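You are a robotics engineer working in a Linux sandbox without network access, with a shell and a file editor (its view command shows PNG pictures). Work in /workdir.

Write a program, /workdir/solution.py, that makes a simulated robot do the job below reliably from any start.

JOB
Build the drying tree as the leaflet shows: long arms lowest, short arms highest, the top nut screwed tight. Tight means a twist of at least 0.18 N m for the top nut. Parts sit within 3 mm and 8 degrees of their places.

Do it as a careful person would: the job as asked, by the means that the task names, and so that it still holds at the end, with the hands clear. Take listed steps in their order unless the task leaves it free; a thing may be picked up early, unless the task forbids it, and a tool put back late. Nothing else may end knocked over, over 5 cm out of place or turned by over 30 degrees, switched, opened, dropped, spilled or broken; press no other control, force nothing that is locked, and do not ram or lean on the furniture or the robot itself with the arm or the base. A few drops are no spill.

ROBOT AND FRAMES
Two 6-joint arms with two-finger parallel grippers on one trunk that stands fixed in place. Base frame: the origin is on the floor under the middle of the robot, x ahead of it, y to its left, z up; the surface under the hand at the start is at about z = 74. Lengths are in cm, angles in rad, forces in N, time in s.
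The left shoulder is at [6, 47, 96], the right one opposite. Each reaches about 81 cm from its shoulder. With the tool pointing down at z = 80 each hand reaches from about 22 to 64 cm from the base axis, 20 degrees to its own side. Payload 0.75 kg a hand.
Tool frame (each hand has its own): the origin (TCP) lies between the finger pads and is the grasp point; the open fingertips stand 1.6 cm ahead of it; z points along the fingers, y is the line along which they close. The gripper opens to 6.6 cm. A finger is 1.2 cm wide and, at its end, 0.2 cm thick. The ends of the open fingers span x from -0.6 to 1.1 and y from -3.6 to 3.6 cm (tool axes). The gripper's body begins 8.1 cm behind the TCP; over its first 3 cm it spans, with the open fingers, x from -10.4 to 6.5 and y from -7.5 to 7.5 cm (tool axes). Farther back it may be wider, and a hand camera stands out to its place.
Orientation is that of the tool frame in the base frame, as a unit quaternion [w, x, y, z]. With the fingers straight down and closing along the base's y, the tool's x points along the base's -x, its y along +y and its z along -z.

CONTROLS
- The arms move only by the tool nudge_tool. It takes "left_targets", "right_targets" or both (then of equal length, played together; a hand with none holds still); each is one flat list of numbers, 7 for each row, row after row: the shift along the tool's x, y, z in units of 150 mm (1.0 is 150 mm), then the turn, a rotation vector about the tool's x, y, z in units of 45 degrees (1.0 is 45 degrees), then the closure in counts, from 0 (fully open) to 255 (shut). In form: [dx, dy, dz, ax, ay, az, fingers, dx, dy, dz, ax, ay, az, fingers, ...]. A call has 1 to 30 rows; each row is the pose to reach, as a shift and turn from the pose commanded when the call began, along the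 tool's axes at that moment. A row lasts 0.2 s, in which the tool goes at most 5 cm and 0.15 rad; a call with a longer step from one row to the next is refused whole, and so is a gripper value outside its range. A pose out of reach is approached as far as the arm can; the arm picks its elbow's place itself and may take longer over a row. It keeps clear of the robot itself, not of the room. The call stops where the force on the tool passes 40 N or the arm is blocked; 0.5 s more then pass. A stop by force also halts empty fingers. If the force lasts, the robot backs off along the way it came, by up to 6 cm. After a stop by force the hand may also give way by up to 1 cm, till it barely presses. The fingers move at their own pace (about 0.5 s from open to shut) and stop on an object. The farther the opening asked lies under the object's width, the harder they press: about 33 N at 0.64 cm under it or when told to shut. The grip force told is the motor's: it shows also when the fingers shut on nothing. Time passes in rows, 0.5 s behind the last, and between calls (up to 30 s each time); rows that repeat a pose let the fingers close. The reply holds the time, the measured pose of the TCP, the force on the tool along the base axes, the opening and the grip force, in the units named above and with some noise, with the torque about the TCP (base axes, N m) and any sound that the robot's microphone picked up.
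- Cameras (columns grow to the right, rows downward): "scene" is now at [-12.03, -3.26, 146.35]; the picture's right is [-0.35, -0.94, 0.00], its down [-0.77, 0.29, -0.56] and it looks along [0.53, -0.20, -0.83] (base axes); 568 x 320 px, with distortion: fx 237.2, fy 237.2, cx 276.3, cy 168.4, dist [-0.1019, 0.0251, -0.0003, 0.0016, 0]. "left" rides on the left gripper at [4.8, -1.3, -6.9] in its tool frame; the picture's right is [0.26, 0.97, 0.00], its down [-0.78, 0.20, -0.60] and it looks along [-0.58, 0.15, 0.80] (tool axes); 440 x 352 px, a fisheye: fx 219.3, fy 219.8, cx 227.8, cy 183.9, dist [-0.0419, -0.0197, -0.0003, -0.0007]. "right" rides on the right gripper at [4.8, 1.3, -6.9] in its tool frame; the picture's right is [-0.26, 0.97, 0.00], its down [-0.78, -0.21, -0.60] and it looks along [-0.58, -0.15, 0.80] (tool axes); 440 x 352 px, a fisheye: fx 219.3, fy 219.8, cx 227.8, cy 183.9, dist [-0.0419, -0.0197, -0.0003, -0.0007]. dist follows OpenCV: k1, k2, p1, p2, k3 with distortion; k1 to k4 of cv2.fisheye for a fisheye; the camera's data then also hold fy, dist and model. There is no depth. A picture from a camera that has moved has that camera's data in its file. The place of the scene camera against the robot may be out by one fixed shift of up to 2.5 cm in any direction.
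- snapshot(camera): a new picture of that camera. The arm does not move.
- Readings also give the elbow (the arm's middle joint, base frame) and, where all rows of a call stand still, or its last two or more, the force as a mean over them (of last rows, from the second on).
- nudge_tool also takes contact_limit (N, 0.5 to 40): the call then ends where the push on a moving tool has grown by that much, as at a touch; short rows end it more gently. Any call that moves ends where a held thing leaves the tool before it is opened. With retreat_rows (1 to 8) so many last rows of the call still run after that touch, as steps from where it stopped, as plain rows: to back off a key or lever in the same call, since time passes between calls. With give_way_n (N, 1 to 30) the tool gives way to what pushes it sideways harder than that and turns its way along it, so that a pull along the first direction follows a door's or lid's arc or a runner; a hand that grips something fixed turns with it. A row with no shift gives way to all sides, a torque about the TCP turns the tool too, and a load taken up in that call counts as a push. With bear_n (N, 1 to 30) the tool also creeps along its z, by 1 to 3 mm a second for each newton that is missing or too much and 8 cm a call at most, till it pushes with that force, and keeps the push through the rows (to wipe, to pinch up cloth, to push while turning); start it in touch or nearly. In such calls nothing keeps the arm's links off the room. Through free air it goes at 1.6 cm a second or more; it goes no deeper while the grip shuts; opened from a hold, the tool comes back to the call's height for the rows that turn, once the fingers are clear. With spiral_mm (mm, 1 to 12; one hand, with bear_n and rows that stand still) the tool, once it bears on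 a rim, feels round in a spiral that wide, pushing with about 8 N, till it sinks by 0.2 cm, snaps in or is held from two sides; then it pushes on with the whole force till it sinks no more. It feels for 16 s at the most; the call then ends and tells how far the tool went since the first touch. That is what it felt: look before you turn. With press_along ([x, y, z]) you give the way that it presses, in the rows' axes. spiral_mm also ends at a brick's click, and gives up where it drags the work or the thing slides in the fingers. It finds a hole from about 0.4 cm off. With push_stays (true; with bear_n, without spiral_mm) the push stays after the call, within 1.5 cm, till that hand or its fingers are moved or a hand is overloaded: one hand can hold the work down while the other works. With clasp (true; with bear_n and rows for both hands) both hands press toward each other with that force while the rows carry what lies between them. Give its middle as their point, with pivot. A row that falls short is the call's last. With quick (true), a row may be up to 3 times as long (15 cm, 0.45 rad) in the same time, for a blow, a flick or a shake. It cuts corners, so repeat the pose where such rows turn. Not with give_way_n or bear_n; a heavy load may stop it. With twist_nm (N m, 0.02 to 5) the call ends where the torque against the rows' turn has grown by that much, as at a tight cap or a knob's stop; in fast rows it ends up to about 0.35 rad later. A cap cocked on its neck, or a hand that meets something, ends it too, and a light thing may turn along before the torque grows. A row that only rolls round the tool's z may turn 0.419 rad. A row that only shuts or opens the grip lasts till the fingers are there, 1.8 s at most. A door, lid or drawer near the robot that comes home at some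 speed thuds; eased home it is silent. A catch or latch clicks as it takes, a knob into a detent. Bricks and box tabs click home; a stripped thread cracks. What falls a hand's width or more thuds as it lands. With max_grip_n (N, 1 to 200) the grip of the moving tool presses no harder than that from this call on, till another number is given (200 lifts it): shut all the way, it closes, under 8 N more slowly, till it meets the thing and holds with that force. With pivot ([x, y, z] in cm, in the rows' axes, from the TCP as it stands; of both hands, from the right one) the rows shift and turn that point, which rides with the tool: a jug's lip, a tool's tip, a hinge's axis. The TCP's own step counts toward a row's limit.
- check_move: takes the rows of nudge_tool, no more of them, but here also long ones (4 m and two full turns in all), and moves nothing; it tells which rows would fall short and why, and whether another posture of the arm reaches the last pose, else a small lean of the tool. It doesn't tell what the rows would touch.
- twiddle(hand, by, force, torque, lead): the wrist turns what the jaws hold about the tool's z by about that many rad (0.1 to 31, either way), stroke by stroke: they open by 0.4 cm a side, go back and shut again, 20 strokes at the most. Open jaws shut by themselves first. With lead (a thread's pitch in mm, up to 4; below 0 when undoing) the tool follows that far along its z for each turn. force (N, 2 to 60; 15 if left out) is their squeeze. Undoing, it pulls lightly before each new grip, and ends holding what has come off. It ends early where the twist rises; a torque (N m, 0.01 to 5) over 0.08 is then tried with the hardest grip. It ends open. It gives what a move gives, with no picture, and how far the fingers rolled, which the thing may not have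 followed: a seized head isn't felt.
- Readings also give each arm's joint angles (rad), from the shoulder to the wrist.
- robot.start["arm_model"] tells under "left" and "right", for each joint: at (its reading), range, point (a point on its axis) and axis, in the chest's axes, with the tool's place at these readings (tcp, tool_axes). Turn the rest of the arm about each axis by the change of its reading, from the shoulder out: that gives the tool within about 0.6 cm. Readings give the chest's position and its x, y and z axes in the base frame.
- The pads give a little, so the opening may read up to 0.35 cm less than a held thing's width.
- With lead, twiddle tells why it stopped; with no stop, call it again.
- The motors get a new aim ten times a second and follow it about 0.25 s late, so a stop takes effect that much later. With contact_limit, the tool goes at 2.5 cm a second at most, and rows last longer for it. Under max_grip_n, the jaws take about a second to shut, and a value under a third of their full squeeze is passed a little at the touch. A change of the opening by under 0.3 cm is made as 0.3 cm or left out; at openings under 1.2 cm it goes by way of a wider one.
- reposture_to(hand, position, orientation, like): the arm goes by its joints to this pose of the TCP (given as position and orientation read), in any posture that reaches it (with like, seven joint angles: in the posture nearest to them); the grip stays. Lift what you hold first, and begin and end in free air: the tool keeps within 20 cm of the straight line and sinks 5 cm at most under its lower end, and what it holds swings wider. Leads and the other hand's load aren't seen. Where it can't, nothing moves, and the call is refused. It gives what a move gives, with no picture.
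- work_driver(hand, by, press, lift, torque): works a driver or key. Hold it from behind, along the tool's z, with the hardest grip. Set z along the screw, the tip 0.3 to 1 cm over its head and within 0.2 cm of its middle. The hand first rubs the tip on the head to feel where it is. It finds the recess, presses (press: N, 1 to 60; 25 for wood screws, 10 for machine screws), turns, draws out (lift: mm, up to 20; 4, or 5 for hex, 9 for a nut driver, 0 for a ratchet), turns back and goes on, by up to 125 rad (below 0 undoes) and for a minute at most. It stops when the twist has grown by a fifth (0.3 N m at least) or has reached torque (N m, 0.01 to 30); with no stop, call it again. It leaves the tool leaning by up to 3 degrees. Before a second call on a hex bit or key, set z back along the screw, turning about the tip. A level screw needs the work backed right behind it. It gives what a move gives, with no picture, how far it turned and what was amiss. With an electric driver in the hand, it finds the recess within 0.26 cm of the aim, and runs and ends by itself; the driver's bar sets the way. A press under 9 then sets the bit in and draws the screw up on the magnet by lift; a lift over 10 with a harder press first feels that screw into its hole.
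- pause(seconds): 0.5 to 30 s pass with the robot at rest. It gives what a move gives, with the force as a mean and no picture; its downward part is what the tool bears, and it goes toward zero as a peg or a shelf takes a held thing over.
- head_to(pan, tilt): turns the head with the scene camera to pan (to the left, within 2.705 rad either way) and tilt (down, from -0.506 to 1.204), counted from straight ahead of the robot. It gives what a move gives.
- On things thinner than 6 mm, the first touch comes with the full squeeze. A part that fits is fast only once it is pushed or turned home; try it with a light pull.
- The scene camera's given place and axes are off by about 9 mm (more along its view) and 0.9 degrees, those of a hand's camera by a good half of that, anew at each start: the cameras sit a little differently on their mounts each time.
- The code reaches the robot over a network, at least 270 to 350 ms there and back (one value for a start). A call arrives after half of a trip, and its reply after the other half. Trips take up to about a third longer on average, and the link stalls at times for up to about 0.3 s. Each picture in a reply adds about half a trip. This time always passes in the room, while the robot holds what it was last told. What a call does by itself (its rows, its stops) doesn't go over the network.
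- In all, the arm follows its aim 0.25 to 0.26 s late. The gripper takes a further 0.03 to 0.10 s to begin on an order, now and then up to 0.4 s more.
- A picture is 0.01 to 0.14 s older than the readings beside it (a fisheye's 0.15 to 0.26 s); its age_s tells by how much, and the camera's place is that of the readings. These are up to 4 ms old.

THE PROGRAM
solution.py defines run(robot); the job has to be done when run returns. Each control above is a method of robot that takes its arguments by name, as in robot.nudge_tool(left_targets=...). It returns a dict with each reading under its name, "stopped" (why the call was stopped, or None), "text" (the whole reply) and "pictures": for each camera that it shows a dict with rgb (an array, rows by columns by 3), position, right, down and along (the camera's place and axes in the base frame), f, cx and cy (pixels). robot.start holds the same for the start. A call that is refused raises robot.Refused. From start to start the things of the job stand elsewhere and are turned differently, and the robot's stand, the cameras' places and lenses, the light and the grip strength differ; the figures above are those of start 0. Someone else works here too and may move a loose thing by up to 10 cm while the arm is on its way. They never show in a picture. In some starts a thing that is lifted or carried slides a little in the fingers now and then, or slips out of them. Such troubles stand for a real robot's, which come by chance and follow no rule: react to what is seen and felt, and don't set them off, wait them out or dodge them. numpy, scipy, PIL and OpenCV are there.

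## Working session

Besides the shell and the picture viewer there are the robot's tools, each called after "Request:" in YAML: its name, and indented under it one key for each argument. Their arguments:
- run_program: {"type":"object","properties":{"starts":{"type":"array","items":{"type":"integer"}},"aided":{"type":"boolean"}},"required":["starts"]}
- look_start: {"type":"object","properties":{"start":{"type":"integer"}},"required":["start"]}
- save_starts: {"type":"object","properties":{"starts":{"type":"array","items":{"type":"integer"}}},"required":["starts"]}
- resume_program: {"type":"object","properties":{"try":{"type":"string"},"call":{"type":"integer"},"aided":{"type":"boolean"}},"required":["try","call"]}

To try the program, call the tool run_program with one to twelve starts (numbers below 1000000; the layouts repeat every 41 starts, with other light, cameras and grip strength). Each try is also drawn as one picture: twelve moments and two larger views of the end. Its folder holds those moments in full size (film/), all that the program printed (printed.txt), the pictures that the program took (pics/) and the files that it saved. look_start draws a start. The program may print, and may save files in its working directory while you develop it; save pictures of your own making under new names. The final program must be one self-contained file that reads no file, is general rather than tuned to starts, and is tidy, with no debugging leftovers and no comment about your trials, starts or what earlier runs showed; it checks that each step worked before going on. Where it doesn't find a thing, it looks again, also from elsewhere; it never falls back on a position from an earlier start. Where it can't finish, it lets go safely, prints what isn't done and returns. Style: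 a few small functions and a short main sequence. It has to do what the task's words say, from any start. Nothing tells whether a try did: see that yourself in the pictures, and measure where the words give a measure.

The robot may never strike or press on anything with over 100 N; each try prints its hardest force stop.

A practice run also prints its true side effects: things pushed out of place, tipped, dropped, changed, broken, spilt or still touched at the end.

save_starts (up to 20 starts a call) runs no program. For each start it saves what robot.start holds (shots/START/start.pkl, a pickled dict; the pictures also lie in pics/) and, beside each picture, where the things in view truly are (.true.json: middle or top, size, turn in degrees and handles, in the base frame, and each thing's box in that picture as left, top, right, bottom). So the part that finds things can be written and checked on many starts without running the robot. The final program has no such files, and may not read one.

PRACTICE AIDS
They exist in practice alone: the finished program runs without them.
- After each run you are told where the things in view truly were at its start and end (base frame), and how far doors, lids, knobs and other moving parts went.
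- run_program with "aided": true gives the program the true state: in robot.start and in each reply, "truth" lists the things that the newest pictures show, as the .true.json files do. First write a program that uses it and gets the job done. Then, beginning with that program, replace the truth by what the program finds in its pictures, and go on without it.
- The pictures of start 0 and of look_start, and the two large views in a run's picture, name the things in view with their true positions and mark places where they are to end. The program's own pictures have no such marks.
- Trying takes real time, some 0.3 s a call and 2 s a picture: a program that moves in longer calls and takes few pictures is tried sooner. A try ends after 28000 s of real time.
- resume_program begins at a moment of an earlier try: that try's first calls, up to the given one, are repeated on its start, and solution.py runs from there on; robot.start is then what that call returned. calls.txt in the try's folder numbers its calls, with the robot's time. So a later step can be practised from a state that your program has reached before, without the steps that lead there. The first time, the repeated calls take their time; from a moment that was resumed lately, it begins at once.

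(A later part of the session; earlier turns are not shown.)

```bash
cd /workdir && cat src/p1_geometry.py src/p2_shapes.py
```

```text
"""Builds the drying tree: foot, dish, three storeys (post, hub, four arms) and the top nut.

Lengths are in cm and angles in rad. A pose is a 4x4 matrix in the base frame. Every part is found
by fitting its edges in the hand cameras' pictures; every move is checked against all known parts.
"""
import itertools
from functools import cached_property

import cv2
import numpy as np
from scipy import ndimage
from scipy.linalg import block_diag
from scipy.optimize import least_squares
from scipy.spatial.distance import cdist

TABLE = 74.0


class Trouble(Exception):
    """A step did not work."""


# ------------------------------------------------------------------ poses and the arms' geometry

def pose(place=(0, 0, 0), turn=(0, 0, 0)):
    """The pose with this place and this rotation (a vector or a matrix)."""
    T = np.eye(4)
    T[:3, 3] = place
    T[:3, :3] = turn if np.ndim(turn) == 2 else cv2.Rodrigues(np.array(turn, float))[0]
    return T


def spin(axis, angle):
    """A turn about the x (0), y (1) or z (2) axis."""
    T, i, j = np.eye(4), (axis + 1) % 3, (axis + 2) % 3
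    T[i, i] = T[j, j] = np.cos(angle)
    T[j, i] = np.sin(angle)
    T[i, j] = -T[j, i]
    return T


def inverse(T):
    return pose(-T[:3, :3].T @ T[:3, 3], T[:3, :3].T)


def carry(T, points):
    return np.asarray(points, float) @ T[:3, :3].T + T[:3, 3]


def screw(T):
    """A pose as six numbers: its place and its rotation vector."""
    return np.r_[T[:3, 3], cv2.Rodrigues(T[:3, :3].copy())[0].ravel()]


def unscrew(x):
    return pose(x[:3], x[3:6])


def gap(A, B):
    """The shift and the turn, along the base axes, that lead from pose A to pose B."""
    return screw(pose(B[:3, 3] - A[:3, 3], B[:3, :3] @ A[:3, :3].T))


def raised(T, height):
    return pose((0, 0, height)) @ T


def length(v):
    return np.linalg.norm(v, axis=-1)


def unit(v):
    return v / (length(v)[..., None] + 1e-12)


DOWN = spin(1, np.pi)
MIRROR = {"right": np.eye(4), "left": np.diag([1.0, -1, 1, 1])}
SHOULDER, UPPER_ARM, FOREARM, HAND = pose((6, -47, 96)), pose((6, 0, 30)), pose((0, 0, 30)), pose((0, 0, 20))
JOINT_LOW = np.array([-1.6, -1.2, 0.53, -2.7, 0.3, -2.95])
JOINT_HIGH = np.array([2.2, 1.17, 2.9, 2.7, 2.1, 2.95])


def links(side, q):
    """The poses of the elbow, the wrist and the tool at the joint angles q."""
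    elbow = SHOULDER @ spin(2, q[0]) @ spin(1, q[1]) @ UPPER_ARM
    wrist = elbow @ spin(1, q[2]) @ FOREARM
    tool = wrist @ spin(2, q[3]) @ spin(1, q[4]) @ spin(2, q[5]) @ HAND
    return [MIRROR[side] @ T @ MIRROR[side] for T in (elbow, wrist, tool)]


def tool_at(side, q):
    return links(side, q)[2]


def joints_for(side, T):
    """The joint angles for a tool pose; the arm is left stretched where the pose is too far."""
    T = MIRROR[side] @ T @ MIRROR[side]
    wrist = T[:3, 3] - HAND[2, 3] * T[:3, 2] - SHOULDER[:3, 3]
    upper, fore, crank = length(UPPER_ARM[:3, 3]), FOREARM[2, 3], np.arctan2(UPPER_ARM[0, 3], UPPER_ARM[2, 3])
    bend = np.arccos(np.clip((wrist @ wrist - upper ** 2 - fore ** 2) / (2 * upper * fore), -1, 1))
    waist = np.arctan2(wrist[1], wrist[0])
    lean = np.arctan2(length(wrist[:2]), wrist[2]) - np.arctan2(fore * np.sin(bend), upper + fore * np.cos(bend))
    M = (spin(2, waist) @ spin(1, lean + bend)).T @ T
    return np.array([waist, lean - crank, bend + crank, np.arctan2(M[1, 2], M[0, 2]),
                     np.arccos(np.clip(M[2, 2], -1, 1)), np.arctan2(M[2, 1], -M[2, 0])])


def joint_room(q):
    """How far the joints are from their nearest limit; below zero the posture is out of reach."""
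    return min((q - JOINT_LOW).min(), (JOINT_HIGH - q).min())


def jacobian(side, q, held=np.eye(4)):
    """How a pose that rides with the tool moves with each joint (6 x 6, base axes)."""
    T = tool_at(side, q) @ held
    return np.array([gap(T, tool_at(side, q + step) @ held) for step in np.eye(6) * 1e-4]).T / 1e-4


def looking(place, heading, pitch=0.0, roll=0.0):
    """A downward tool pose whose camera faces the heading; pitch lifts its gaze."""
    return pose(place) @ spin(2, heading) @ spin(1, -pitch) @ spin(0, roll) @ DOWN


# ------------------------------------------------------------------ the shapes of the parts

def ring(radius, corners=32):
    angles = (np.arange(corners) + 0.5) * 2 * np.pi / corners
    return np.c_[np.cos(angles), np.sin(angles)] * radius / np.cos(np.pi / corners)


def square(long, wide=None, middle=(0, 0)):
    return np.array([[1, 1], [-1, 1], [-1, -1], [1, -1]]) * [long / 2, (wide or long) / 2] + middle


def layer(height, outline):
    return np.c_[outline, np.full(len(outline), height)]


UP = np.array([0.0, 0, 1])
SLABS = np.array([spin(2, k * np.pi / 8)[:3, 0] for k in range(8)] + [UP])


class Shape:
    """Convex solids, each a stack of (height, outline), and the rims of hollows in the first one.

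    A solid's bulk is where its slabs cross. Its edges are sampled: place, direction and the two faces.
    """

    def __init__(self, colour, solids, hollows=(), turns=4):
        self.colour, self.turns = colour, turns
        solids = [[layer(*level) for level in solid] for solid in solids]
        spans = [np.vstack(solid) @ SLABS.T for solid in solids]
        self.low, self.high = np.array([s.min(0) for s in spans]), np.array([s.max(0) for s in spans])
        edges = [(*edge, k) for k, solid in enumerate(solids) for edge in self.edges_of(solid)]
        for rim in (layer(*hollow) for hollow in hollows):
            edges += [(a, b, UP, unit(np.cross(UP, b - a)), False, 0) for a, b in zip(rim, np.roll(rim, -1, 0))]
        samples = [(a + (b - a) * (i + 0.5) / n, unit(b - a), *rest) for a, b, *rest in edges
                   for n in [max(1, round(length(b - a) / 0.25))] for i in range(n)]
        self.points, self.along, self.face, self.next_face, self.rounded, self.solid = map(np.array, zip(*samples))
        self.middle = (self.points.min(0) + self.points.max(0)) / 2
        self.skin = self.points[np.unique(np.round(self.points / 0.9), axis=0, return_index=True)[1]]

    @staticmethod
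    def edges_of(layers):
        sides = [unit(np.cross(np.roll(a, -1, 0) - a, b - a)) for a, b in zip(layers, layers[1:])]
        caps = np.tile(UP, (len(layers[0]), 1))
        for corners, below, above in zip(layers, [-caps] + sides, sides + [caps]):
            yield from zip(corners, np.roll(corners, -1, 0), below, above, itertools.repeat(False))
        for a, b, side in zip(layers, layers[1:], sides):
            yield from zip(a, b, np.roll(side, 1, 0), side, itertools.repeat(len(a) > 8))


def column(outline, bottom, top):
    return [(bottom, outline), (top, outline)]


def arm_shape(long):
    """Its origin is where the peg leaves the bar; the bar runs along x. Rounded edges look a little slimmer."""
    return Shape("wood", [column(square(long - 0.08, 1.12, (long / 2 - 0.6, 0)), 0.04, 1.16),
                          [(-1.8, square(0.55))] + column(square(0.9), -1.55, 0.04),
                          column(square(0.92, 0.88, (long - 1.1, 0)), 1.16, 2.07)], turns=1)


HOLES = [spin(2, k * np.pi / 2) @ pose((2.06, 0, 2.0)) for k in range(4)]
SHAPES = {
    "foot": Shape("dark", [column(ring(8, 64), 0, 0.9), column(ring(1.3), 0.9, 3.0), column(square(1.2), 3.0, 5.8)]),
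    "dish": Shape("green", [[(0, ring(6.6, 64)), (1.4, ring(7.1, 64))]],
                  [(1.4, ring(6.4, 64)), (1.7, ring(1.8)), (1.7, ring(1.35))], turns=0),
    "post": Shape("pale", [column(ring(1.3), 0, 7.5), column(square(1.2), 7.5, 12.3)]),
    "top post": Shape("pale", [column(ring(1.3), 0, 7.5), column(square(1.16), 7.5, 9.55), column(ring(0.4, 16), 9.55, 10.9)]),
    "hub": Shape("green", [column(ring(2.95, 8), 0, 2.0)],
                 [(2.0, square(1.24))] + [(2.0, square(0.93, 0.93, hole[:2, 3])) for hole in HOLES]),
    "nut": Shape("green", [column(ring(1.15), 0, 1.95), column(ring(1.7), 1.95, 3.15) + [(3.7, ring(1.2))]], turns=0),
    "long arm": arm_shape(18.6), "medium arm": arm_shape(15.6), "short arm": arm_shape(12.6),
}
NEEDED = {"foot": 1, "dish": 1, "post": 2, "top post": 1, "hub": 3, "nut": 1, "long arm": 4, "medium arm": 4, "short arm": 4}


class Part:
    def __init__(self, kind, T):
        self.kind, self.shape, self.T = kind, SHAPES[kind], T

    @property
    def middle(self):
        return carry(self.T, self.shape.middle)


class Bulk:
    """The space that some parts take up."""

    def __init__(self, parts):
        self.axes, self.low, self.high = np.zeros((0, 9, 3)), np.zeros((0, 9)), np.zeros((0, 9))
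        for part in parts:
            axes = SLABS @ part.T[:3, :3].T
            self.axes = np.r_[self.axes, [axes] * len(part.shape.low)]
            self.low = np.r_[self.low, part.shape.low + axes @ part.T[:3, 3]]
            self.high = np.r_[self.high, part.shape.high + axes @ part.T[:3, 3]]

    def across(self, points):
        return (points @ self.axes.reshape(-1, 3).T).reshape(len(points), *self.low.shape)

    def distance(self, points):
        """How far at least each point is from the nearest solid; below zero it is inside."""
        at = self.across(points)
        return np.maximum(self.low - at, at - self.high).max(2).min(1, initial=99)

    def hides(self, points, eye, margin):
        """Which solid, grown by the margin, stands between which point and the eye."""
        at = self.across(points)
        way = self.across(eye[None]) - at + 1e-9
        first, second = (self.low - margin - at) / way, (self.high + margin - at) / way
        return np.minimum(first, second).max(2).clip(0) < np.maximum(first, second).min(2).clip(None, 1)
```

```bash
cd /workdir && cat src/p3_vision.py src/p4_hand.py
```

```text
# ------------------------------------------------------------------ pictures

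FINGER_OUTLINE = np.array([[2.2, 3.5, -5.4], [1.517, 1.638, -1.65], [0.91, 0, 1.745],
                           [-0.091, -0.048, 1.582], [-2.033, 0.502, -3.65], [-3.2, 0.85, -7]])


def camera_pose(picture):
    u, _, v = np.linalg.svd(np.c_[picture["right"], picture["down"], picture["along"]])
    return pose(picture["position"], u @ v)


def pick_out(image, pixels):
    pixels = np.asarray(pixels, np.float32)
    flat = np.r_[pixels.reshape(-1, 2), np.zeros((-pixels[..., 0].size % 1024 + 1024, 2), np.float32)].reshape(-1, 1024, 2)
    values = cv2.remap(image, flat, None, cv2.INTER_LINEAR).reshape(-1, *image.shape[2:])
    return values[:pixels[..., 0].size].reshape(pixels.shape[:-1] + image.shape[2:])


def ramp(value, start, end):
    return np.clip((value - start) / (end - start), 0, 1)


class View:
    """One picture of a hand's fisheye camera, with the pose that it was taken from."""

    def __init__(self, picture, hand, balls=()):
        self.hand, self.width, self.balls = hand, hand.width, balls
        self.read = joints_for(hand.side, camera_pose(picture) @ inverse(hand.stated_mount))
        self.rgb = cv2.GaussianBlur(picture["rgb"].astype(np.float32), (0, 0), 0.6)
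        self.focus, self.centre = np.array([picture["f"], picture["fy"]]), np.array([picture["cx"], picture["cy"]])
        self.bend = np.array(picture["dist"], float)
        self.place()

    def place(self):
        self.T = tool_at(self.hand.side, self.read + self.hand.offset) @ self.hand.mount

    @property
    def eye(self):
        return self.T[:3, 3]

    def project(self, points, T=None):
        x, y, z = np.moveaxis(carry(inverse(self.T if T is None else T), points), -1, 0)
        off = np.hypot(x, y) + 1e-9
        angle = np.minimum(np.arctan2(off, z), 1.5)
        scale = angle * np.polyval(np.r_[self.bend[::-1], 1], angle * angle) / off
        return np.stack([x * scale, y * scale], -1) * self.focus + self.centre

    def onto(self, pixels, height):
        """Where the rays through some pixels meet a level plane."""
        flat = cv2.fisheye.undistortPoints(((pixels - self.centre) / self.focus)[None], np.eye(3), self.bend)[0]
        rays = layer(1, flat) @ self.T[:3, :3].T
        return self.eye + rays * ((height - self.eye[2]) / np.minimum(rays[:, 2], -1e-3))[:, None]

    def fingers(self, steps=12):
        """The outlines of the two fingers in the tool's frame."""
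        outline = np.vstack([np.linspace(a, b, steps) for a, b in zip(FINGER_OUTLINE, FINGER_OUTLINE[1:])])
        return [(outline + [0, self.width / 2, 0]) * [1, sign, 1] for sign in (1, -1)]

    @cached_property
    def clear(self):
        """1 where the picture shows the room, 0 where it shows the robot or nothing."""
        rows, columns = np.indices(self.rgb.shape[:2])
        clear = np.uint8(np.hypot(columns - self.centre[0], rows - self.centre[1]) < 0.97 * self.focus[0])
        for outline, sign in zip(self.fingers(), (1, -1)):
            outline = np.r_[outline, np.linspace([-3.2, 6 * sign, -8], [2.2, 9 * sign, -6], 8)]
            cv2.fillPoly(clear, [np.int32(self.project(outline, self.hand.mount).round())], 0)
        for *middle, radius in self.balls:
            size = self.focus[0] * (radius + 0.25) / max(length(middle - self.eye), radius)
            cv2.circle(clear, np.int32(self.project(middle)), int(size), 0, -1)
        return cv2.erode(clear, np.ones((5, 5)), borderValue=0).astype(np.float32)

    @cached_property
    def colours(self):
        """How well each pixel fits each colour, judged against the colour of the table."""
        red, green, blue = np.moveaxis(np.log((self.rgb + 8) / (self.hand.white + 8)), -1, 0)
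        warm, leafy, light = red - blue, green - (red + blue) / 2, (red + green + blue) / 3
        maps = {"green": ramp(leafy - 0.12 * warm.clip(0), 0.08, 0.18),
                "wood": ramp(warm, 0.24, 0.42) * ramp(light, -1.0, -0.7) * ramp(leafy, -0.02, 0.02),
                "rack": ramp(warm, 0.16, 0.3) * ramp(light, -0.5, -0.8) * ramp(leafy, 0.03, -0.01)}
        grey = 1 - np.maximum.reduce(list(maps.values()))
        maps.update(dark=grey * ramp(light, -0.3, -0.5), pale=grey * ramp(light, -0.9, -0.6), black=grey * ramp(light, -1.0, -1.2))
        maps["edge"] = ramp(length(np.dstack([cv2.Sobel(self.rgb, -1, *way) / 8 for way in ((1, 0), (0, 1))])), 2.5, 6)
        return {name: np.float32(share) for name, share in maps.items()}


# ------------------------------------------------------------------ fitting parts to pictures

def outline_of(part, view, others=()):
    """The edge samples that the camera sees: place, outward normal, direction, and whether it is a silhouette."""
    shape, eye = part.shape, carry(inverse(part.T), view.eye)
    sight = eye - shape.points
    front, next_front = (sight * shape.face).sum(1) > 0, (sight * shape.next_face).sum(1) > 0
    seen = np.flatnonzero(np.where(shape.rounded, front != next_front, front | next_front))
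    normal = unit(np.cross(sight[seen], shape.along[seen]))
    normal *= np.sign((normal * (shape.face + shape.next_face)[seen]).sum(1))[:, None]
    points, turn = carry(part.T, shape.points[seen]), part.T[:3, :3].T
    hidden = Bulk([part]).hides(points, view.eye, -0.02)
    hidden[np.arange(len(seen)), shape.solid[seen]] = False
    keep = ~hidden.any(1) & (pick_out(view.clear, view.project(points)) > 0.99)
    keep[keep] = ~Bulk([other for other in others if other is not part]).hides(points[keep], view.eye, 0.05).any(1)
    return points[keep], normal[keep] @ turn, shape.along[seen][keep] @ turn, (front != next_front)[seen][keep]


def edges_near(part, view, others, reach):
    """Looks for the part's edges within so many pixels: samples, normals, misses (cm), pixels per cm, trust."""
    points, normal, along, silhouette = outline_of(part, view, others)
    pixels = view.project(points)
    outward = (view.project(points + 0.01 * normal) - pixels) / 0.01
    steps = np.arange(-reach - 2, reach + 2.1, 0.5)
    line = pixels[:, None] + steps[:, None] * unit(outward)[:, None]
    aside = unit(view.project(points + 0.01 * along) - pixels)[:, None]
    profile = sum(pick_out(view.rgb, line + k * aside) for k in (-1, 0, 1)) / 3
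    slope = length(profile[:, 2:] - profile[:, :-2])
    before, peak, after = slope[:, 2:-4], slope[:, 3:-3], slope[:, 4:-2]
    own = pick_out(view.colours["pale" if part.kind == "foot" else part.shape.colour], line)
    if part.kind == "foot":
        own = np.where((carry(inverse(part.T), points)[:, 2] > 1.1)[:, None], own, pick_out(view.colours["dark"], line))
    inside, outside = own[:, 1:-7], own[:, 7:-1] * silhouette[:, None]
    score = (np.sqrt(peak) * (peak >= before) * (peak >= after) * np.exp(-0.7 * (steps[4:-4] / reach) ** 2)
             * (0.1 + inside) * (1 - 0.5 * outside))
    best = np.arange(len(points)), score.argmax(1)
    found = steps[4:-4][best[1]] + 0.25 * (before - after)[best] / np.minimum((before - 2 * peak + after)[best], -1e-6)
    trust = ramp(peak[best], 3, 14) * inside[best] * (score[best] > 0)
    return points, normal, found / length(outward), length(outward), trust


def leeway(shift, turn, axes=np.eye(3)):
    """How far a pose may be off along and about some axes, as a covariance in the base frame."""
    spread = np.kron(np.eye(2), axes) * np.r_[np.broadcast_to(shift, 3), np.broadcast_to(turn, 3)]
    return spread @ spread.T


def nudged(T, about, step):
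    return pose(about + step[:3], step[3:]) @ pose(-about) @ T


def fit(parts, views, part_leeway, view_leeway, others=(), reaches=(6, 4, 2.5, 1.5, 1.5)):
    """Moves parts and views within their leeway till the edges agree; gives how the views were moved."""
    prior = np.linalg.inv(block_diag(*part_leeway, *(view_leeway or [leeway(1e-4, 1e-5)] * len(views))))
    moved = np.zeros(len(prior))
    for reach in reaches:
        terms = []
        for (i, part), (j, view) in itertools.product(enumerate(parts), enumerate(views, len(parts))):
            points, normal, miss, scale, trust = edges_near(part, view, others, reach)
            rows = np.c_[normal, np.cross(points - part.middle, normal), -normal, -np.cross(points - view.eye, normal)]
            terms.append((np.r_[6 * i:6 * i + 6, 6 * j:6 * j + 6], rows * scale[:, None], miss * scale, trust))
        step = np.zeros(len(prior))
        for softness in (reach, reach / 2, reach / 3, reach / 4):
            matrix, pull = prior.copy(), -prior @ moved
            for index, rows, miss, trust in terms:
                weighted = rows.T * (trust / (1 + ((miss - rows @ step[index]) / softness) ** 2))
                matrix[np.ix_(index, index)] += weighted @ rows
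                pull[index] += weighted @ miss
            step = np.linalg.solve(matrix, pull)
        moved += step
        for thing, about, its_step in zip([*parts, *views], [p.middle for p in parts] + [v.eye for v in views],
                                          step.reshape(-1, 6)):
            thing.T = nudged(thing.T, about, its_step)
    return moved[6 * len(parts):]


def support(part, views, others=()):
    """How many of the part's edge samples the pictures bear out, and how many they should show."""
    sightings = [edges_near(part, view, others, 1.5) for view in views]
    return (sum((trust * ramp(abs(miss * scale), 1.4, 0.7)).sum() for _, _, miss, scale, trust in sightings),
            sum(len(sighting[0]) for sighting in sightings))


# ------------------------------------------------------------------ moving a hand

OPEN = 6.6
FRICTION = np.array([5.5, 8, 8, 3, 2, 6]) * 1e-3  # how far each joint's aim leads it before it slides
STIFFNESS = np.array([43, 265, 227, 10.4, 37.1, 10.4])  # N m per rad


def beads(xs, ys, zs, radius):
    return [(x, y, z, radius) for x in xs for y in ys for z in zs]


FINGER = np.array(beads((0.2, 0.62), [0.22], [1.35], 0.32) + beads((0.0, 0.85), [0.4], [0.6], 0.45)
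                  + beads((-0.3, 1.1), [0.65], [-0.4], 0.6) + beads((-0.6, 0.45, 1.5), [1.05], [-1.6], 0.8)
                  + beads((-0.9, 0.5, 1.9), [1.5], [-3.1], 1.1) + beads((-1.6, 0.35, 2.3), [1.7], (-5, -7), 1.45))
BODY = np.array(beads((-5, -7.5, -10), (-1.2, 1.2), (-11, -13), 2.3) + beads((-0.7, 1.7), np.linspace(-6.2, 6.2, 7), [-9.3], 2.0)
                + beads([-1], (-1, 1), (-12.5, -16), 3.8) + [(4.7, 1.3, -8.5, 2.5), (3.5, 0, -11.5, 2.5)])


class Hand:
    """One arm with its gripper and camera. Joint angles are true ones: the readings plus an offset."""

    def __init__(self, robot, side):
        self.robot, self.side = robot, side
        self.offset, self.lead = np.zeros(6), np.zeros(6)
        self.closure, self.held, self.hold = 0, None, None
        self.note(robot.start)
        self.stated_mount = inverse(tool_at(side, self.read)) @ camera_pose(robot.start["pictures"][side])
        self.mount, self.white = self.stated_mount, None
        self.blank = View(robot.start["pictures"][side], self)  # shows what the open fingers hide

    def note(self, reply):
        w, *v = unit(np.array(reply[self.side + "_orientation"], float))
        turn = unit(np.array(v)) * 2 * np.arctan2(length(v), w)
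        self.read = joints_for(self.side, pose(reply[self.side + "_position"], turn))
        self.width = reply[self.side + "_grip_width"]
        self.force = np.array(reply.get(self.side + "_mean force", reply[self.side + "_force"]))
        self.reply = reply
        if self.held:
            self.held.T = self.tool @ self.hold

    @property
    def q(self):
        return self.read + self.offset

    @property
    def tool(self):
        return tool_at(self.side, self.q)

    def balls(self, q=None, width=None):
        """The arm as balls (x, y, z, radius): fingers, gripper, then seven from the wrist on and five from the elbow on."""
        elbow, wrist, tool = links(self.side, self.q if q is None else q)
        finger = FINGER + [0, (self.width if width is None else width) / 2, 0, 0]
        gripper = np.r_[finger, finger * [1, -1, 1, 1], BODY] @ MIRROR[self.side]
        limbs = np.r_[np.linspace(wrist[:3, 3], elbow[:3, 3], 7, endpoint=False),
                      np.linspace(elbow[:3, 3], (MIRROR[self.side] @ SHOULDER)[:3, 3], 5)]
        return np.r_[np.c_[carry(tool, gripper[:, :3]), gripper[:, 3]], np.c_[limbs, np.full(12, 4.5)]]

    def play(self, aims, pressing=False, **options):
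        """Sends joint aims, one a row. Unless it presses, the aim is taken to lead by the friction at most."""
        back = inverse(tool_at(self.side, self.read + self.lead))
        units = np.repeat([15, np.pi / 4], 3)
        rows = [np.r_[screw(back @ tool_at(self.side, aim - self.offset)) / units, self.closure] for aim in aims]
        reply = self.robot.nudge_tool(**{self.side + "_targets": np.ravel(rows).tolist()}, **options)
        self.note(reply)
        self.lead = np.zeros(6) if reply["stopped"] else aims[-1] - self.q
        if not pressing:
            self.lead = np.clip(self.lead, -FRICTION, FRICTION)
        return not reply["stopped"]

    def follow(self, path, speed=3.5):
        """Runs along a list of postures at so many cm a row, starting and ending gently."""
        path = np.array([self.q + self.lead, *path])
        fine = np.vstack([np.linspace(a, b, 20, endpoint=False) for a, b in zip(path, path[1:])] + [path[-1:]])
        tools = [tool_at(self.side, q) for q in fine]
        steps = np.array([gap(A, B) for A, B in zip(tools, tools[1:])])
        rows = np.r_[0, np.cumsum(np.maximum.reduce([length(steps[:, :3]) / speed, length(steps[:, 3:]) / 0.12,
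                                                      abs(np.diff(fine, axis=0)).max(1) / 0.14]) + 1e-9)]
        calls = int(rows[-1] // 20) + 1
        share = rows[-1] / calls
        ease = np.minimum(np.minimum(*np.array([[1], [-1]]) * np.arange(int(share) + 3) + [[1], [int(share) + 3]]), 3)
        for call in range(calls):
            at = share * (call + np.cumsum(ease) / ease.sum()) if share > 1 else [share / 2, share]
            aims = np.array([np.interp(at, rows, joint) for joint in fine.T]).T
            moved = aims[-1] - aims[max(len(aims) - 4, 0)]
            push = FRICTION * np.tanh(moved / 0.004)
            if not self.play([*(aims + push), aims[-1] + push]):
                raise Trouble(f"the {self.side} hand was stopped: {self.reply['stopped']}")
            self.lead = np.where(abs(moved) > 0.02, push, self.lead)

    def shift(self, change, rows=3, **options):
        """A small move of the joints, with their friction taken up first so that they start together."""
        lead = np.where(abs(change) > 5e-4, FRICTION * np.sign(change), self.lead / 2)
        aims = [self.q + lead + change * k / rows for k in range(1, rows + 1)]
        return self.play(aims + aims[-1:], **options)

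    def settle(self, goal, held=np.eye(4), within=(0.05, 0.1, 0.012), tries=8):
        """Brings a pose that rides with the tool to the goal, within so much sideways, in height and in turn."""
        scale = 1 / np.repeat(within, [2, 1, 3])
        for _ in range(tries):
            miss = gap(self.tool @ held, goal) * scale
            if max(length(miss[:2]), abs(miss[2]), length(miss[3:])) < 1:
                return True
            J = jacobian(self.side, self.q, held) * scale[:, None]
            change = np.r_[0, 0, 0, np.linalg.lstsq(J[:, 3:], miss, rcond=None)[0]]  # the wrist moves more finely
            if length(miss - J @ change) > 0.75:
                change = joints_for(self.side, goal @ inverse(held)) - self.q
            self.shift(change, rows=int(np.clip(abs(change).max() / 0.02, 2, 12)))
        return False

    def jaws(self, width, **options):
        self.closure = float(np.clip(255 * (1 - width / OPEN), 0, 255))
        self.play([self.q + self.lead] * 5, pressing=True, **options)
```

```bash
cd /workdir && cat src/p5_calibrate.py src/p6_find.py src/p7_scene.py
```

```text
# ------------------------------------------------------------------ calibrating the hands

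OFFSET_SPREAD = np.radians([1.5, 1.5, 1.5, 3, 3, 3])
VIEW_LEEWAY = leeway(0.15, 0.005)  # what the joints' offsets leave unexplained


def table_colour(views):
    spots = layer(TABLE, np.mgrid[26:62, -55:55].reshape(2, -1).T)
    seen = np.vstack([pick_out(v.rgb, v.project(spots))[pick_out(v.clear, v.project(spots)) > 0.99] for v in views])
    return np.median(seen[seen.mean(1) > 0.5 * np.percentile(seen.mean(1), 80)], axis=0)


def true_mount(views):
    """Where the camera sits on its gripper, from the dark outlines that the fingers leave in every picture."""
    view = views[0]
    shade = np.percentile([v.rgb.mean(2) for v in views], 70, axis=0)
    patches, _ = ndimage.label(ndimage.binary_opening(shade > 0.55 * view.hand.white.mean(), iterations=2))
    room = ndimage.binary_fill_holes(patches == np.bincount(patches[patches > 0]).argmax())
    depth = np.where(room, ndimage.distance_transform_edt(room) - 0.5, 0.5 - ndimage.distance_transform_edt(~room))
    tips = np.vstack([outline[14:46] for outline in view.fingers()])

    def misses(x):
        pixels = view.project(tips, view.hand.stated_mount @ unscrew(x))
        return np.r_[ndimage.map_coordinates(depth, pixels.T[::-1], order=1, mode="nearest"), x[3:] * 120]

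    x = least_squares(misses, np.zeros(6), loss="soft_l1", f_scale=3).x
    return view.hand.stated_mount @ unscrew(least_squares(misses, x, loss="soft_l1", f_scale=0.5).x)


def landmarks(view):
    """The round parts that a picture shows whole: kind, and middle in the camera's frame."""
    for kind, size in (("foot", 16), ("dish", 14.2), ("hub", 6)):
        mask = cv2.morphologyEx(np.uint8((view.colours[SHAPES[kind].colour] > 0.5) * view.clear), cv2.MORPH_OPEN, np.ones((3, 3)))
        for outline in cv2.findContours(mask, cv2.RETR_EXTERNAL, cv2.CHAIN_APPROX_NONE)[0]:
            whole = pick_out(cv2.erode(view.clear, np.ones((3, 3))), outline[:, 0]).mean() > 0.9
            flat = np.float32(view.onto(outline[:, 0].astype(float), TABLE + 1)[:, :2])
            middle, sides, _ = cv2.minAreaRect(flat)
            if (whole and len(outline) > 40 and 0.8 * size < min(sides) < 1.25 * size and max(sides) < 1.7 * size
                    and cv2.contourArea(flat) > 0.65 * np.prod(sides) and length(np.r_[middle] - view.eye[:2]) < 42):
                yield kind, carry(inverse(view.T), [*middle, TABLE + 1])


def rough_offsets(hands, views):
    """Finds the joints' offsets with which all pictures put the landmarks in the same places."""
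    sightings = [(view, *landmark) for view in views for landmark in landmarks(view)]

    def places(x):
        for hand, offset in zip(hands, x.reshape(2, 6) * OFFSET_SPREAD):
            hand.offset = offset
        for view in views:
            view.place()
        rays = np.array([view.T[:3, :3] @ point for view, _, point in sightings])
        return np.array([view.eye + ray * (TABLE + 1 - view.eye[2]) / ray[2] for (view, *_), ray in zip(sightings, rays)])

    if len(sightings) < 8:
        raise Trouble("too few parts are in view to calibrate the cameras")
    kinds, x = np.array([kind for _, kind, _ in sightings]), np.zeros(12)
    for gate in (5, 3, 1.5):
        near = cdist(places(x), places(x)) < np.where(kinds == "hub", gate, 3 * gate)
        first, second = np.nonzero(np.triu(near & (kinds == kinds[:, None]), 1))
        x = least_squares(lambda x: np.r_[(lambda p: p[first] - p[second])(places(x)).ravel(), 0.3 * x], x,
                          loss="cauchy", f_scale=gate / 4).x
    places(x)


def calibrate(hands, parts, views, doubt):
    """Fits all parts and views at once, the views tied together by their hand's offsets, and corrects those."""
    effect = np.zeros((len(views), 6, 2, 6))
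    for k, view in enumerate(views):
        view.place()
        effect[k, :, hands.index(view.hand)] = jacobian(view.hand.side, view.read + view.hand.offset, view.hand.mount)
    effect, spread = effect.reshape(-1, 12), np.diag(np.tile(OFFSET_SPREAD * doubt, 2) ** 2)
    together = effect @ spread @ effect.T + block_diag(*[VIEW_LEEWAY] * len(views))
    moved = fit(parts, views, [resting_leeway(part) for part in parts], [together], parts)
    for hand, change in zip(hands, (spread @ effect.T @ np.linalg.solve(together, moved)).reshape(2, 6)):
        hand.offset = hand.offset + change


def resting_leeway(part):
    """Whatever lies on the table itself is level and at a known height."""
    corners = carry(part.T, part.shape.points)
    if abs(corners[:, 2].min() - TABLE) < 0.15 and abs(part.T[2, :3]).max() > 0.9995:
        return leeway((1, 1, 0.01), (0.002, 0.002, 0.2))
    return leeway(0.5, 0.1)


# ------------------------------------------------------------------ finding the parts on the table

CELL, CORNER = 0.4, np.array([16.0, -78.0])
SPOTS = np.moveaxis(np.indices((190, 391)), 0, -1) * CELL + CORNER


def uncovered(view, parts):
    """Where a picture shows neither the robot nor one of these parts."""
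    mask = view.clear * (1 - view.colours["black"])
    for part in parts:
        piece = part.shape.solid * 100 + (part.shape.points[:, 0] // 3 if "arm" in part.kind else 0)
        for k in np.unique(piece):
            outline = cv2.convexHull(np.int32(view.project(carry(part.T, part.shape.points[piece == k])).round()))
            cv2.drawContours(mask, [outline], 0, 0, -1)
            cv2.drawContours(mask, [outline], 0, 0, 5)
    return mask


def votes(views, known, heights, test):
    """For each spot at each height, the share of the pictures in which it passes a test."""
    yes, asked = np.zeros((2, len(heights), *SPOTS.shape[:2]))
    for view in views:
        mask, near = uncovered(view, known), length(SPOTS - view.eye[:2]) < 42
        for k, height in enumerate(heights):
            spots = layer(TABLE + height, SPOTS[near])
            pixels = view.project(spots)
            weight = pick_out(mask, pixels) * np.minimum(1, (30 / length(spots - view.eye)) ** 2)
            seen, passed = weight > 0, np.zeros(len(spots))
            passed[seen] = test(view, spots[seen], pixels[seen])
            yes[k][near] += weight * passed
            asked[k][near] += weight
    return yes / (asked + 0.4)


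def coloured(colour):
    return lambda view, spots, pixels: pick_out(view.colours[colour], pixels)


def flanked(view, spots, pixels):
    """The test for a post's axis: it is pale, with an upright edge on either side."""
    side = view.project(spots + 1.3 * unit(np.cross(UP, spots - view.eye))) - pixels
    step = [length(pick_out(view.rgb, pixels + way + 1.7 * unit(way)) - pick_out(view.rgb, pixels + way - 1.7 * unit(way)))
            for way in (side, -side)]
    return np.sqrt(ramp(step[0], 4, 22) * ramp(step[1], 4, 22)) * pick_out(view.colours["pale"], pixels)


def peaks(share, size, least):
    smooth = ndimage.gaussian_filter(share, size / CELL)
    top = (smooth == ndimage.maximum_filter(smooth, int(3 / CELL))) & (smooth > least)
    return SPOTS[top][np.argsort(-smooth[top])]


def bars(share, heights):
    """The straight runs, longest first, in a volume of votes: their two ends."""
    level, *cell = np.nonzero(share > 0.62)
    points, chance = np.c_[SPOTS[tuple(cell)], TABLE + heights[level]], np.random.default_rng(0)

    def run(start, way):
        along = (points - start) @ way
        near = np.flatnonzero(length(points - start - along[:, None] * way) < 0.6)
        near = near[np.argsort(along[near])]
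        return max(np.split(near, np.flatnonzero(np.diff(along[near]) > 1.0) + 1), key=len)

    while len(points) > 30:
        pairs = points[chance.integers(len(points), size=(1500, 2))]
        pairs = pairs[abs(length(pairs[:, 1] - pairs[:, 0]) - 10) < 6][:150]
        best = max((run(a, unit(b - a)) for a, b in pairs), key=len, default=[])
        if len(best) < 30:
            return
        for _ in range(2):
            middle = points[best].mean(0)
            way = np.linalg.svd(points[best] - middle, full_matrices=False)[2][0]
            best = run(middle, way)
        along = (points - middle) @ way
        first, last = along[best].min(), along[best].max()
        yield middle + first * way, middle + last * way
        points = points[length(points - middle - along.clip(first, last)[:, None] * way) > 1.1]


def arms_along(first, last, kinds):
    """All ways in which an arm might lie along a run."""
    for kind, (start, end) in itertools.product(kinds, ((first, last), (last, first))):
        spare = 2 * SHAPES[kind].middle[0] + 1.2 - length(end - start)
        way = unit(end - start)
        side = unit(np.cross(UP, way))
        for slide in ([spare / 2] if abs(spare) < 1.3 else [0, spare] if -2.5 < spare < 6 else []):
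            for roll in np.arange(4) * np.pi / 2:
                T = pose(start - slide * way, np.c_[way, side, np.cross(way, side)]) @ spin(0, roll) @ pose((0.6, 0, -0.6))
                if carry(T, SHAPES[kind].skin)[:, 2].min() > TABLE - 0.9:
                    yield Part(kind, T)


def best_views(place, views, count):
    seen = [view for view in views if pick_out(view.clear, view.project(place + UP * [[0], [1], [-1]])).any()]
    return sorted(seen, key=lambda view: length(view.eye - place))[:count]


def likeliest(guesses, views, known):
    """Fits each guess; gives the one that the pictures bear out best, if they do."""
    def merit(guess, reaches):
        fit([guess], views, [resting_leeway(guess)], [], known, reaches)
        good, seen = support(guess, views, known)
        guess.share = good / max(seen, 150)
        return good - 0.45 * seen

    if guesses:
        views = best_views(guesses[0].middle, views, 7)
        guesses = sorted(guesses, key=lambda guess: -merit(guess, (6, 3)))[:3]
        best = max(guesses, key=lambda guess: merit(guess, (3, 2, 1.5)))
        core = carry(best.T, best.shape.middle + 0.4 * (best.shape.skin - best.shape.middle))
        if best.share > 0.45 and Bulk(known).distance(core).min() > -0.2:
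            return best


def find_round(kinds, views, known, wanted):
    """Adds the parts of these kinds, all of one colour, that stand upright on the table."""
    colour, size = SHAPES[kinds[0]].colour, SHAPES[kinds[0]].high[0, 0]
    if colour == "pale":
        seeds = peaks(votes(views, known, (1.5, 4, 6.5), flanked).mean(0), 0.2, 0.3)[:10]
    else:
        seeds = peaks(votes(views, known, [SHAPES[kinds[0]].high[0, -1] / 2], coloured(colour))[0], 0.55 * size, 0.35)[:8]
    found = []
    for seed in seeds:
        guesses = [Part(kind, pose((*seed, TABLE), (0, 0, yaw))) for kind in kinds
                   for yaw in np.arange(max(SHAPES[kind].turns, 1)) * np.pi / 8]
        found += filter(None, [likeliest(guesses, views, known + found)])
    for part in sorted(found, key=lambda part: -part.share):
        if wanted(part.kind):
            known.append(part)


def find_arms(views, known, wanted):
    heights = np.arange(0.3, 5.4, 0.5)
    for first, last in bars(votes(views, known, heights, coloured("wood")), heights):
        kinds = [kind for kind in SHAPES if "arm" in kind and wanted(kind)]
        known += filter(None, [likeliest(list(arms_along(first, last, kinds)), views, known)])


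def find_parts(views, known, groups):
    """Adds to the known parts those of the missing ones that the pictures show."""
    def wanted(kind):
        return NEEDED[kind] > sum(part.kind == kind for part in known)

    for group in groups:
        kinds = [kind for kind in SHAPES if group in kind and wanted(kind)]
        if kinds and group == "arm":
            find_arms(views, known, wanted)
        elif kinds:
            find_round(kinds, views, known, wanted)


# ------------------------------------------------------------------ keeping clear of things

PLATE_EDGE, PLATE_TOP = 19.0, 83.5  # the plate that carries the arms
BASES = np.array(beads([6], (-47, 47), (86, 93), 10.5))


class Scene:
    """The hands and all that is known of the table: the parts, and other things as (top, distance map)."""

    def __init__(self, robot):
        self.robot = robot
        self.hands = [Hand(robot, "left"), Hand(robot, "right")]
        self.parts, self.tree = [], []
        self.things = [(TABLE + 13, np.zeros(SPOTS.shape[:2])), (TABLE + 30, (66 - SPOTS[..., 0]).clip(0))]
        self.chance = np.random.default_rng(0)

    def other(self, hand):
        return self.hands[hand is self.hands[0]]

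    def look(self, hand):
        return View(self.robot.snapshot(camera=hand.side)["pictures"][hand.side], hand, self.other(hand).balls())


class Space:
    """Where one arm may go with its jaws at some width and something in them, while the other stands still."""

    def __init__(self, scene, hand, width=None, load=None, ignore=(), other=None):
        self.scene, self.hand, self.width = scene, hand, hand.width if width is None else width
        part, hold = load or (hand.held, hand.hold)
        self.load = carry(hold, part.shape.skin) if part else np.zeros((0, 3))
        self.bulk = Bulk([p for p in scene.parts if p is not part and p not in ignore])
        self.other = scene.other(hand).balls() if other is None else other

    def gaps(self, balls):
        points, cell = balls[:, :3], np.clip(((balls[:, :2] - CORNER) / CELL).round().astype(int), 0, np.array(SPOTS.shape[:2]) - 1)
        gaps = [points[:, 2] - TABLE, self.bulk.distance(points), np.maximum(points[:, 0] - PLATE_EDGE, points[:, 2] - PLATE_TOP)]
        gaps += [np.hypot(distance[tuple(cell.T)], (points[:, 2] - top).clip(0)) for top, distance in self.scene.things]
        if len(self.other):
            gaps.append((cdist(points, self.other[:, :3]) - self.other[:, 3]).min(1))
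        return np.minimum.reduce(gaps) - balls[:, 3]

    def clearance(self, q):
        """How near the arm, or its load, comes to anything; far below zero if the posture is out of reach."""
        if joint_room(q) < 0:
            return -9.0
        balls = self.hand.balls(q, self.width)
        load = layer(0.1, carry(tool_at(self.hand.side, q), self.load))
        outer, own = np.r_[balls[:-14], load], np.r_[balls[-9:], BASES]
        itself = (cdist(outer[:, :3], own[:, :3]) - own[:, 3] - outer[:, 3:]).min()
        return min(self.gaps(np.r_[balls[:-3], load]).min(), itself)

    def passable(self, start, end, margin):
        """Whether the straight way between two postures keeps the margin."""
        far, done = abs(end - start) @ [70, 70, 50, 28, 38, 20] + 1e-9, 0.0
        while done < far:
            spare = self.clearance(start + (end - start) * done / far) - margin
            if spare < 0:
                return False
            done += max(1.5 * spare, 0.8)
        return True

    def route(self, goal, margin=2.0):
        """Postures that lead to the goal: straight if that is free, else by two trees of random steps."""
        start, chance = self.hand.q.clip(JOINT_LOW, JOINT_HIGH), self.scene.chance
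        ends = [self.way_out(q, margin) for q in (start, goal)]
        margin = min(margin, *(self.clearance(end[-1]) - 0.05 for end in ends))
        trees = [[end] for end in ends]
        for turn in range(1500):
            near, other = trees[turn % 2], trees[1 - turn % 2]
            paths = [near[-1], min(other, key=lambda path: length(path[-1] - near[-1][-1]))]
            if (turn < 2 or grown) and self.passable(paths[0][-1], paths[1][-1], margin):
                return self.shortened(paths[turn % 2] + paths[1 - turn % 2][::-1], margin)
            aim = joints_for(self.hand.side, looking((chance.uniform(15, 55), chance.uniform(-10, 70) * -MIRROR[self.hand.side][1, 1],
                                                      chance.uniform(90, 125)), chance.uniform(-3, 3), *chance.normal(0, 0.6, 2)))
            path = min(near, key=lambda path: length(path[-1] - aim))
            step = path[-1] + (aim - path[-1]) * min(1, 0.7 / length(aim - path[-1]))
            grown = self.passable(path[-1], step, margin) and self.clearance(step) > margin
            if grown:
                near.append(path + [step])
        raise Trouble(f"no free way for the {self.hand.side} hand")

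    def way_out(self, q, margin):
        """From a posture that is near something, a short straight move to one that is not."""
        tight, T = self.clearance(q), tool_at(self.hand.side, q)
        if tight < margin:
            for far, way in itertools.product((2, 4, 7), (UP, -T[:3, 2], unit(UP - T[:3, 2]), *np.eye(3)[:2], *-np.eye(3)[:2])):
                end = joints_for(self.hand.side, pose(far * way) @ T)
                if self.clearance(end) > margin and self.passable(q, end, min(tight, 1) - 0.15):
                    return [q, end]
        return [q]

    def shortened(self, path, margin):
        for skip in range(len(path) - 1, 1, -1):
            for k in range(len(path) - skip):
                if self.clearance(path[k + skip]) > margin and self.passable(path[k], path[k + skip], margin):
                    return self.shortened(path[:k + 1] + path[k + skip:], margin)
        return path[1:]


def travel(scene, hand, goal):
    for posture in Space(scene, hand).route(goal):
        hand.follow([posture])


def park(scene, hand):
    """Takes a hand out to its own side."""
    mirror = MIRROR[hand.side]
    for height in (100, 108):
        q = joints_for(hand.side, mirror @ looking((32, -60, height), -0.4) @ mirror)
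        if Space(scene, hand).clearance(q) > 2:
            return travel(scene, hand, q)


# ------------------------------------------------------------------ choosing where to look from

GAZE = spin(1, 0.3)  # turns the tool so that the picture's free middle points along z


def insight(view, T, spots, bulk):
    """What a picture from the camera pose T tells of each spot: a 3 x 3 information matrix."""
    sight = spots - T[:3, 3]
    seen = pick_out(view.clear, view.project(spots, T)) * ~bulk.hides(spots, T[:3, 3], 0).any(1)
    way = unit(sight)
    return (seen * np.minimum(1, (22 / length(sight)) ** 2))[:, None, None] * (np.eye(3) - way[:, None] * way[..., None])


def viewpoints(scene, hand, spots, count, distances, rises=(0.7, 1.5), known=(), margin=3.0):
    """Postures from which the hand's camera adds most to what the known pictures tell of some spots."""
    space, bulk, chance, choices = Space(scene, hand), Bulk(scene.parts), scene.chance, []
    for _ in range(6000):
        gaze = looking(spots[chance.integers(len(spots))], chance.uniform(-np.pi, np.pi), np.pi / 2 - chance.uniform(*rises))
        T = gaze @ pose((0, 0, -chance.uniform(*distances))) @ spin(2, chance.normal(0, 0.5)) @ GAZE @ pose(-hand.mount[:3, 3])
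        q = joints_for(hand.side, T)
        if joint_room(q) > 0.08 and space.clearance(q) > margin:
            eye = T @ hand.mount
            sight = insight(hand.blank, eye, spots, bulk)
            way = unit(spots - eye[:3, 3])
            along = np.einsum("sk,bk->sb", way, space.other[:, :3] - eye[:3, 3]).clip(0, length(spots - eye[:3, 3])[:, None])
            blocked = (length(eye[:3, 3] + along[..., None] * way[:, None] - space.other[:, :3]) < space.other[:, 3] + 0.5).any(1)
            choices.append((q, sight * ~blocked[:, None, None], eye[:3, 3]))
            if len(choices) >= 120 + 30 * count:
                break
    told, chosen = sum((insight(view, view.T, spots, bulk) for view in known), 0.15 * np.eye(3)), []
    while choices and len(chosen) < count:
        q, sight, eye = max(choices, key=lambda choice: np.log(np.linalg.det(told + choice[1])).mean())
        told, chosen = told + sight, chosen + [q]
        choices = [choice for choice in choices if length(choice[2] - eye) > 0.42 * distances[0]]
    return chosen


def look_over(scene, hand, spots, count, distances=(24, 32), **limits):
    """Pictures of some spots from several sides."""
    postures, views = viewpoints(scene, hand, spots, count, distances, **limits), []
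    while postures:
        travel(scene, hand, postures.pop(np.argmin([abs(q - hand.q).max() for q in postures])))
        views.append(scene.look(hand))
    return views


def survey(scene):
    """Pictures of the whole table; each hand takes its own side and the middle."""
    spots, views = layer(TABLE + 1.5, np.mgrid[22:76:4, -66:22:4].reshape(2, -1).T), []
    for hand in scene.hands:
        hand.jaws(OPEN)
        park(scene, hand)
    for hand in scene.hands:
        views += look_over(scene, hand, carry(MIRROR[hand.side], spots), 13)
        park(scene, hand)
    return views
```

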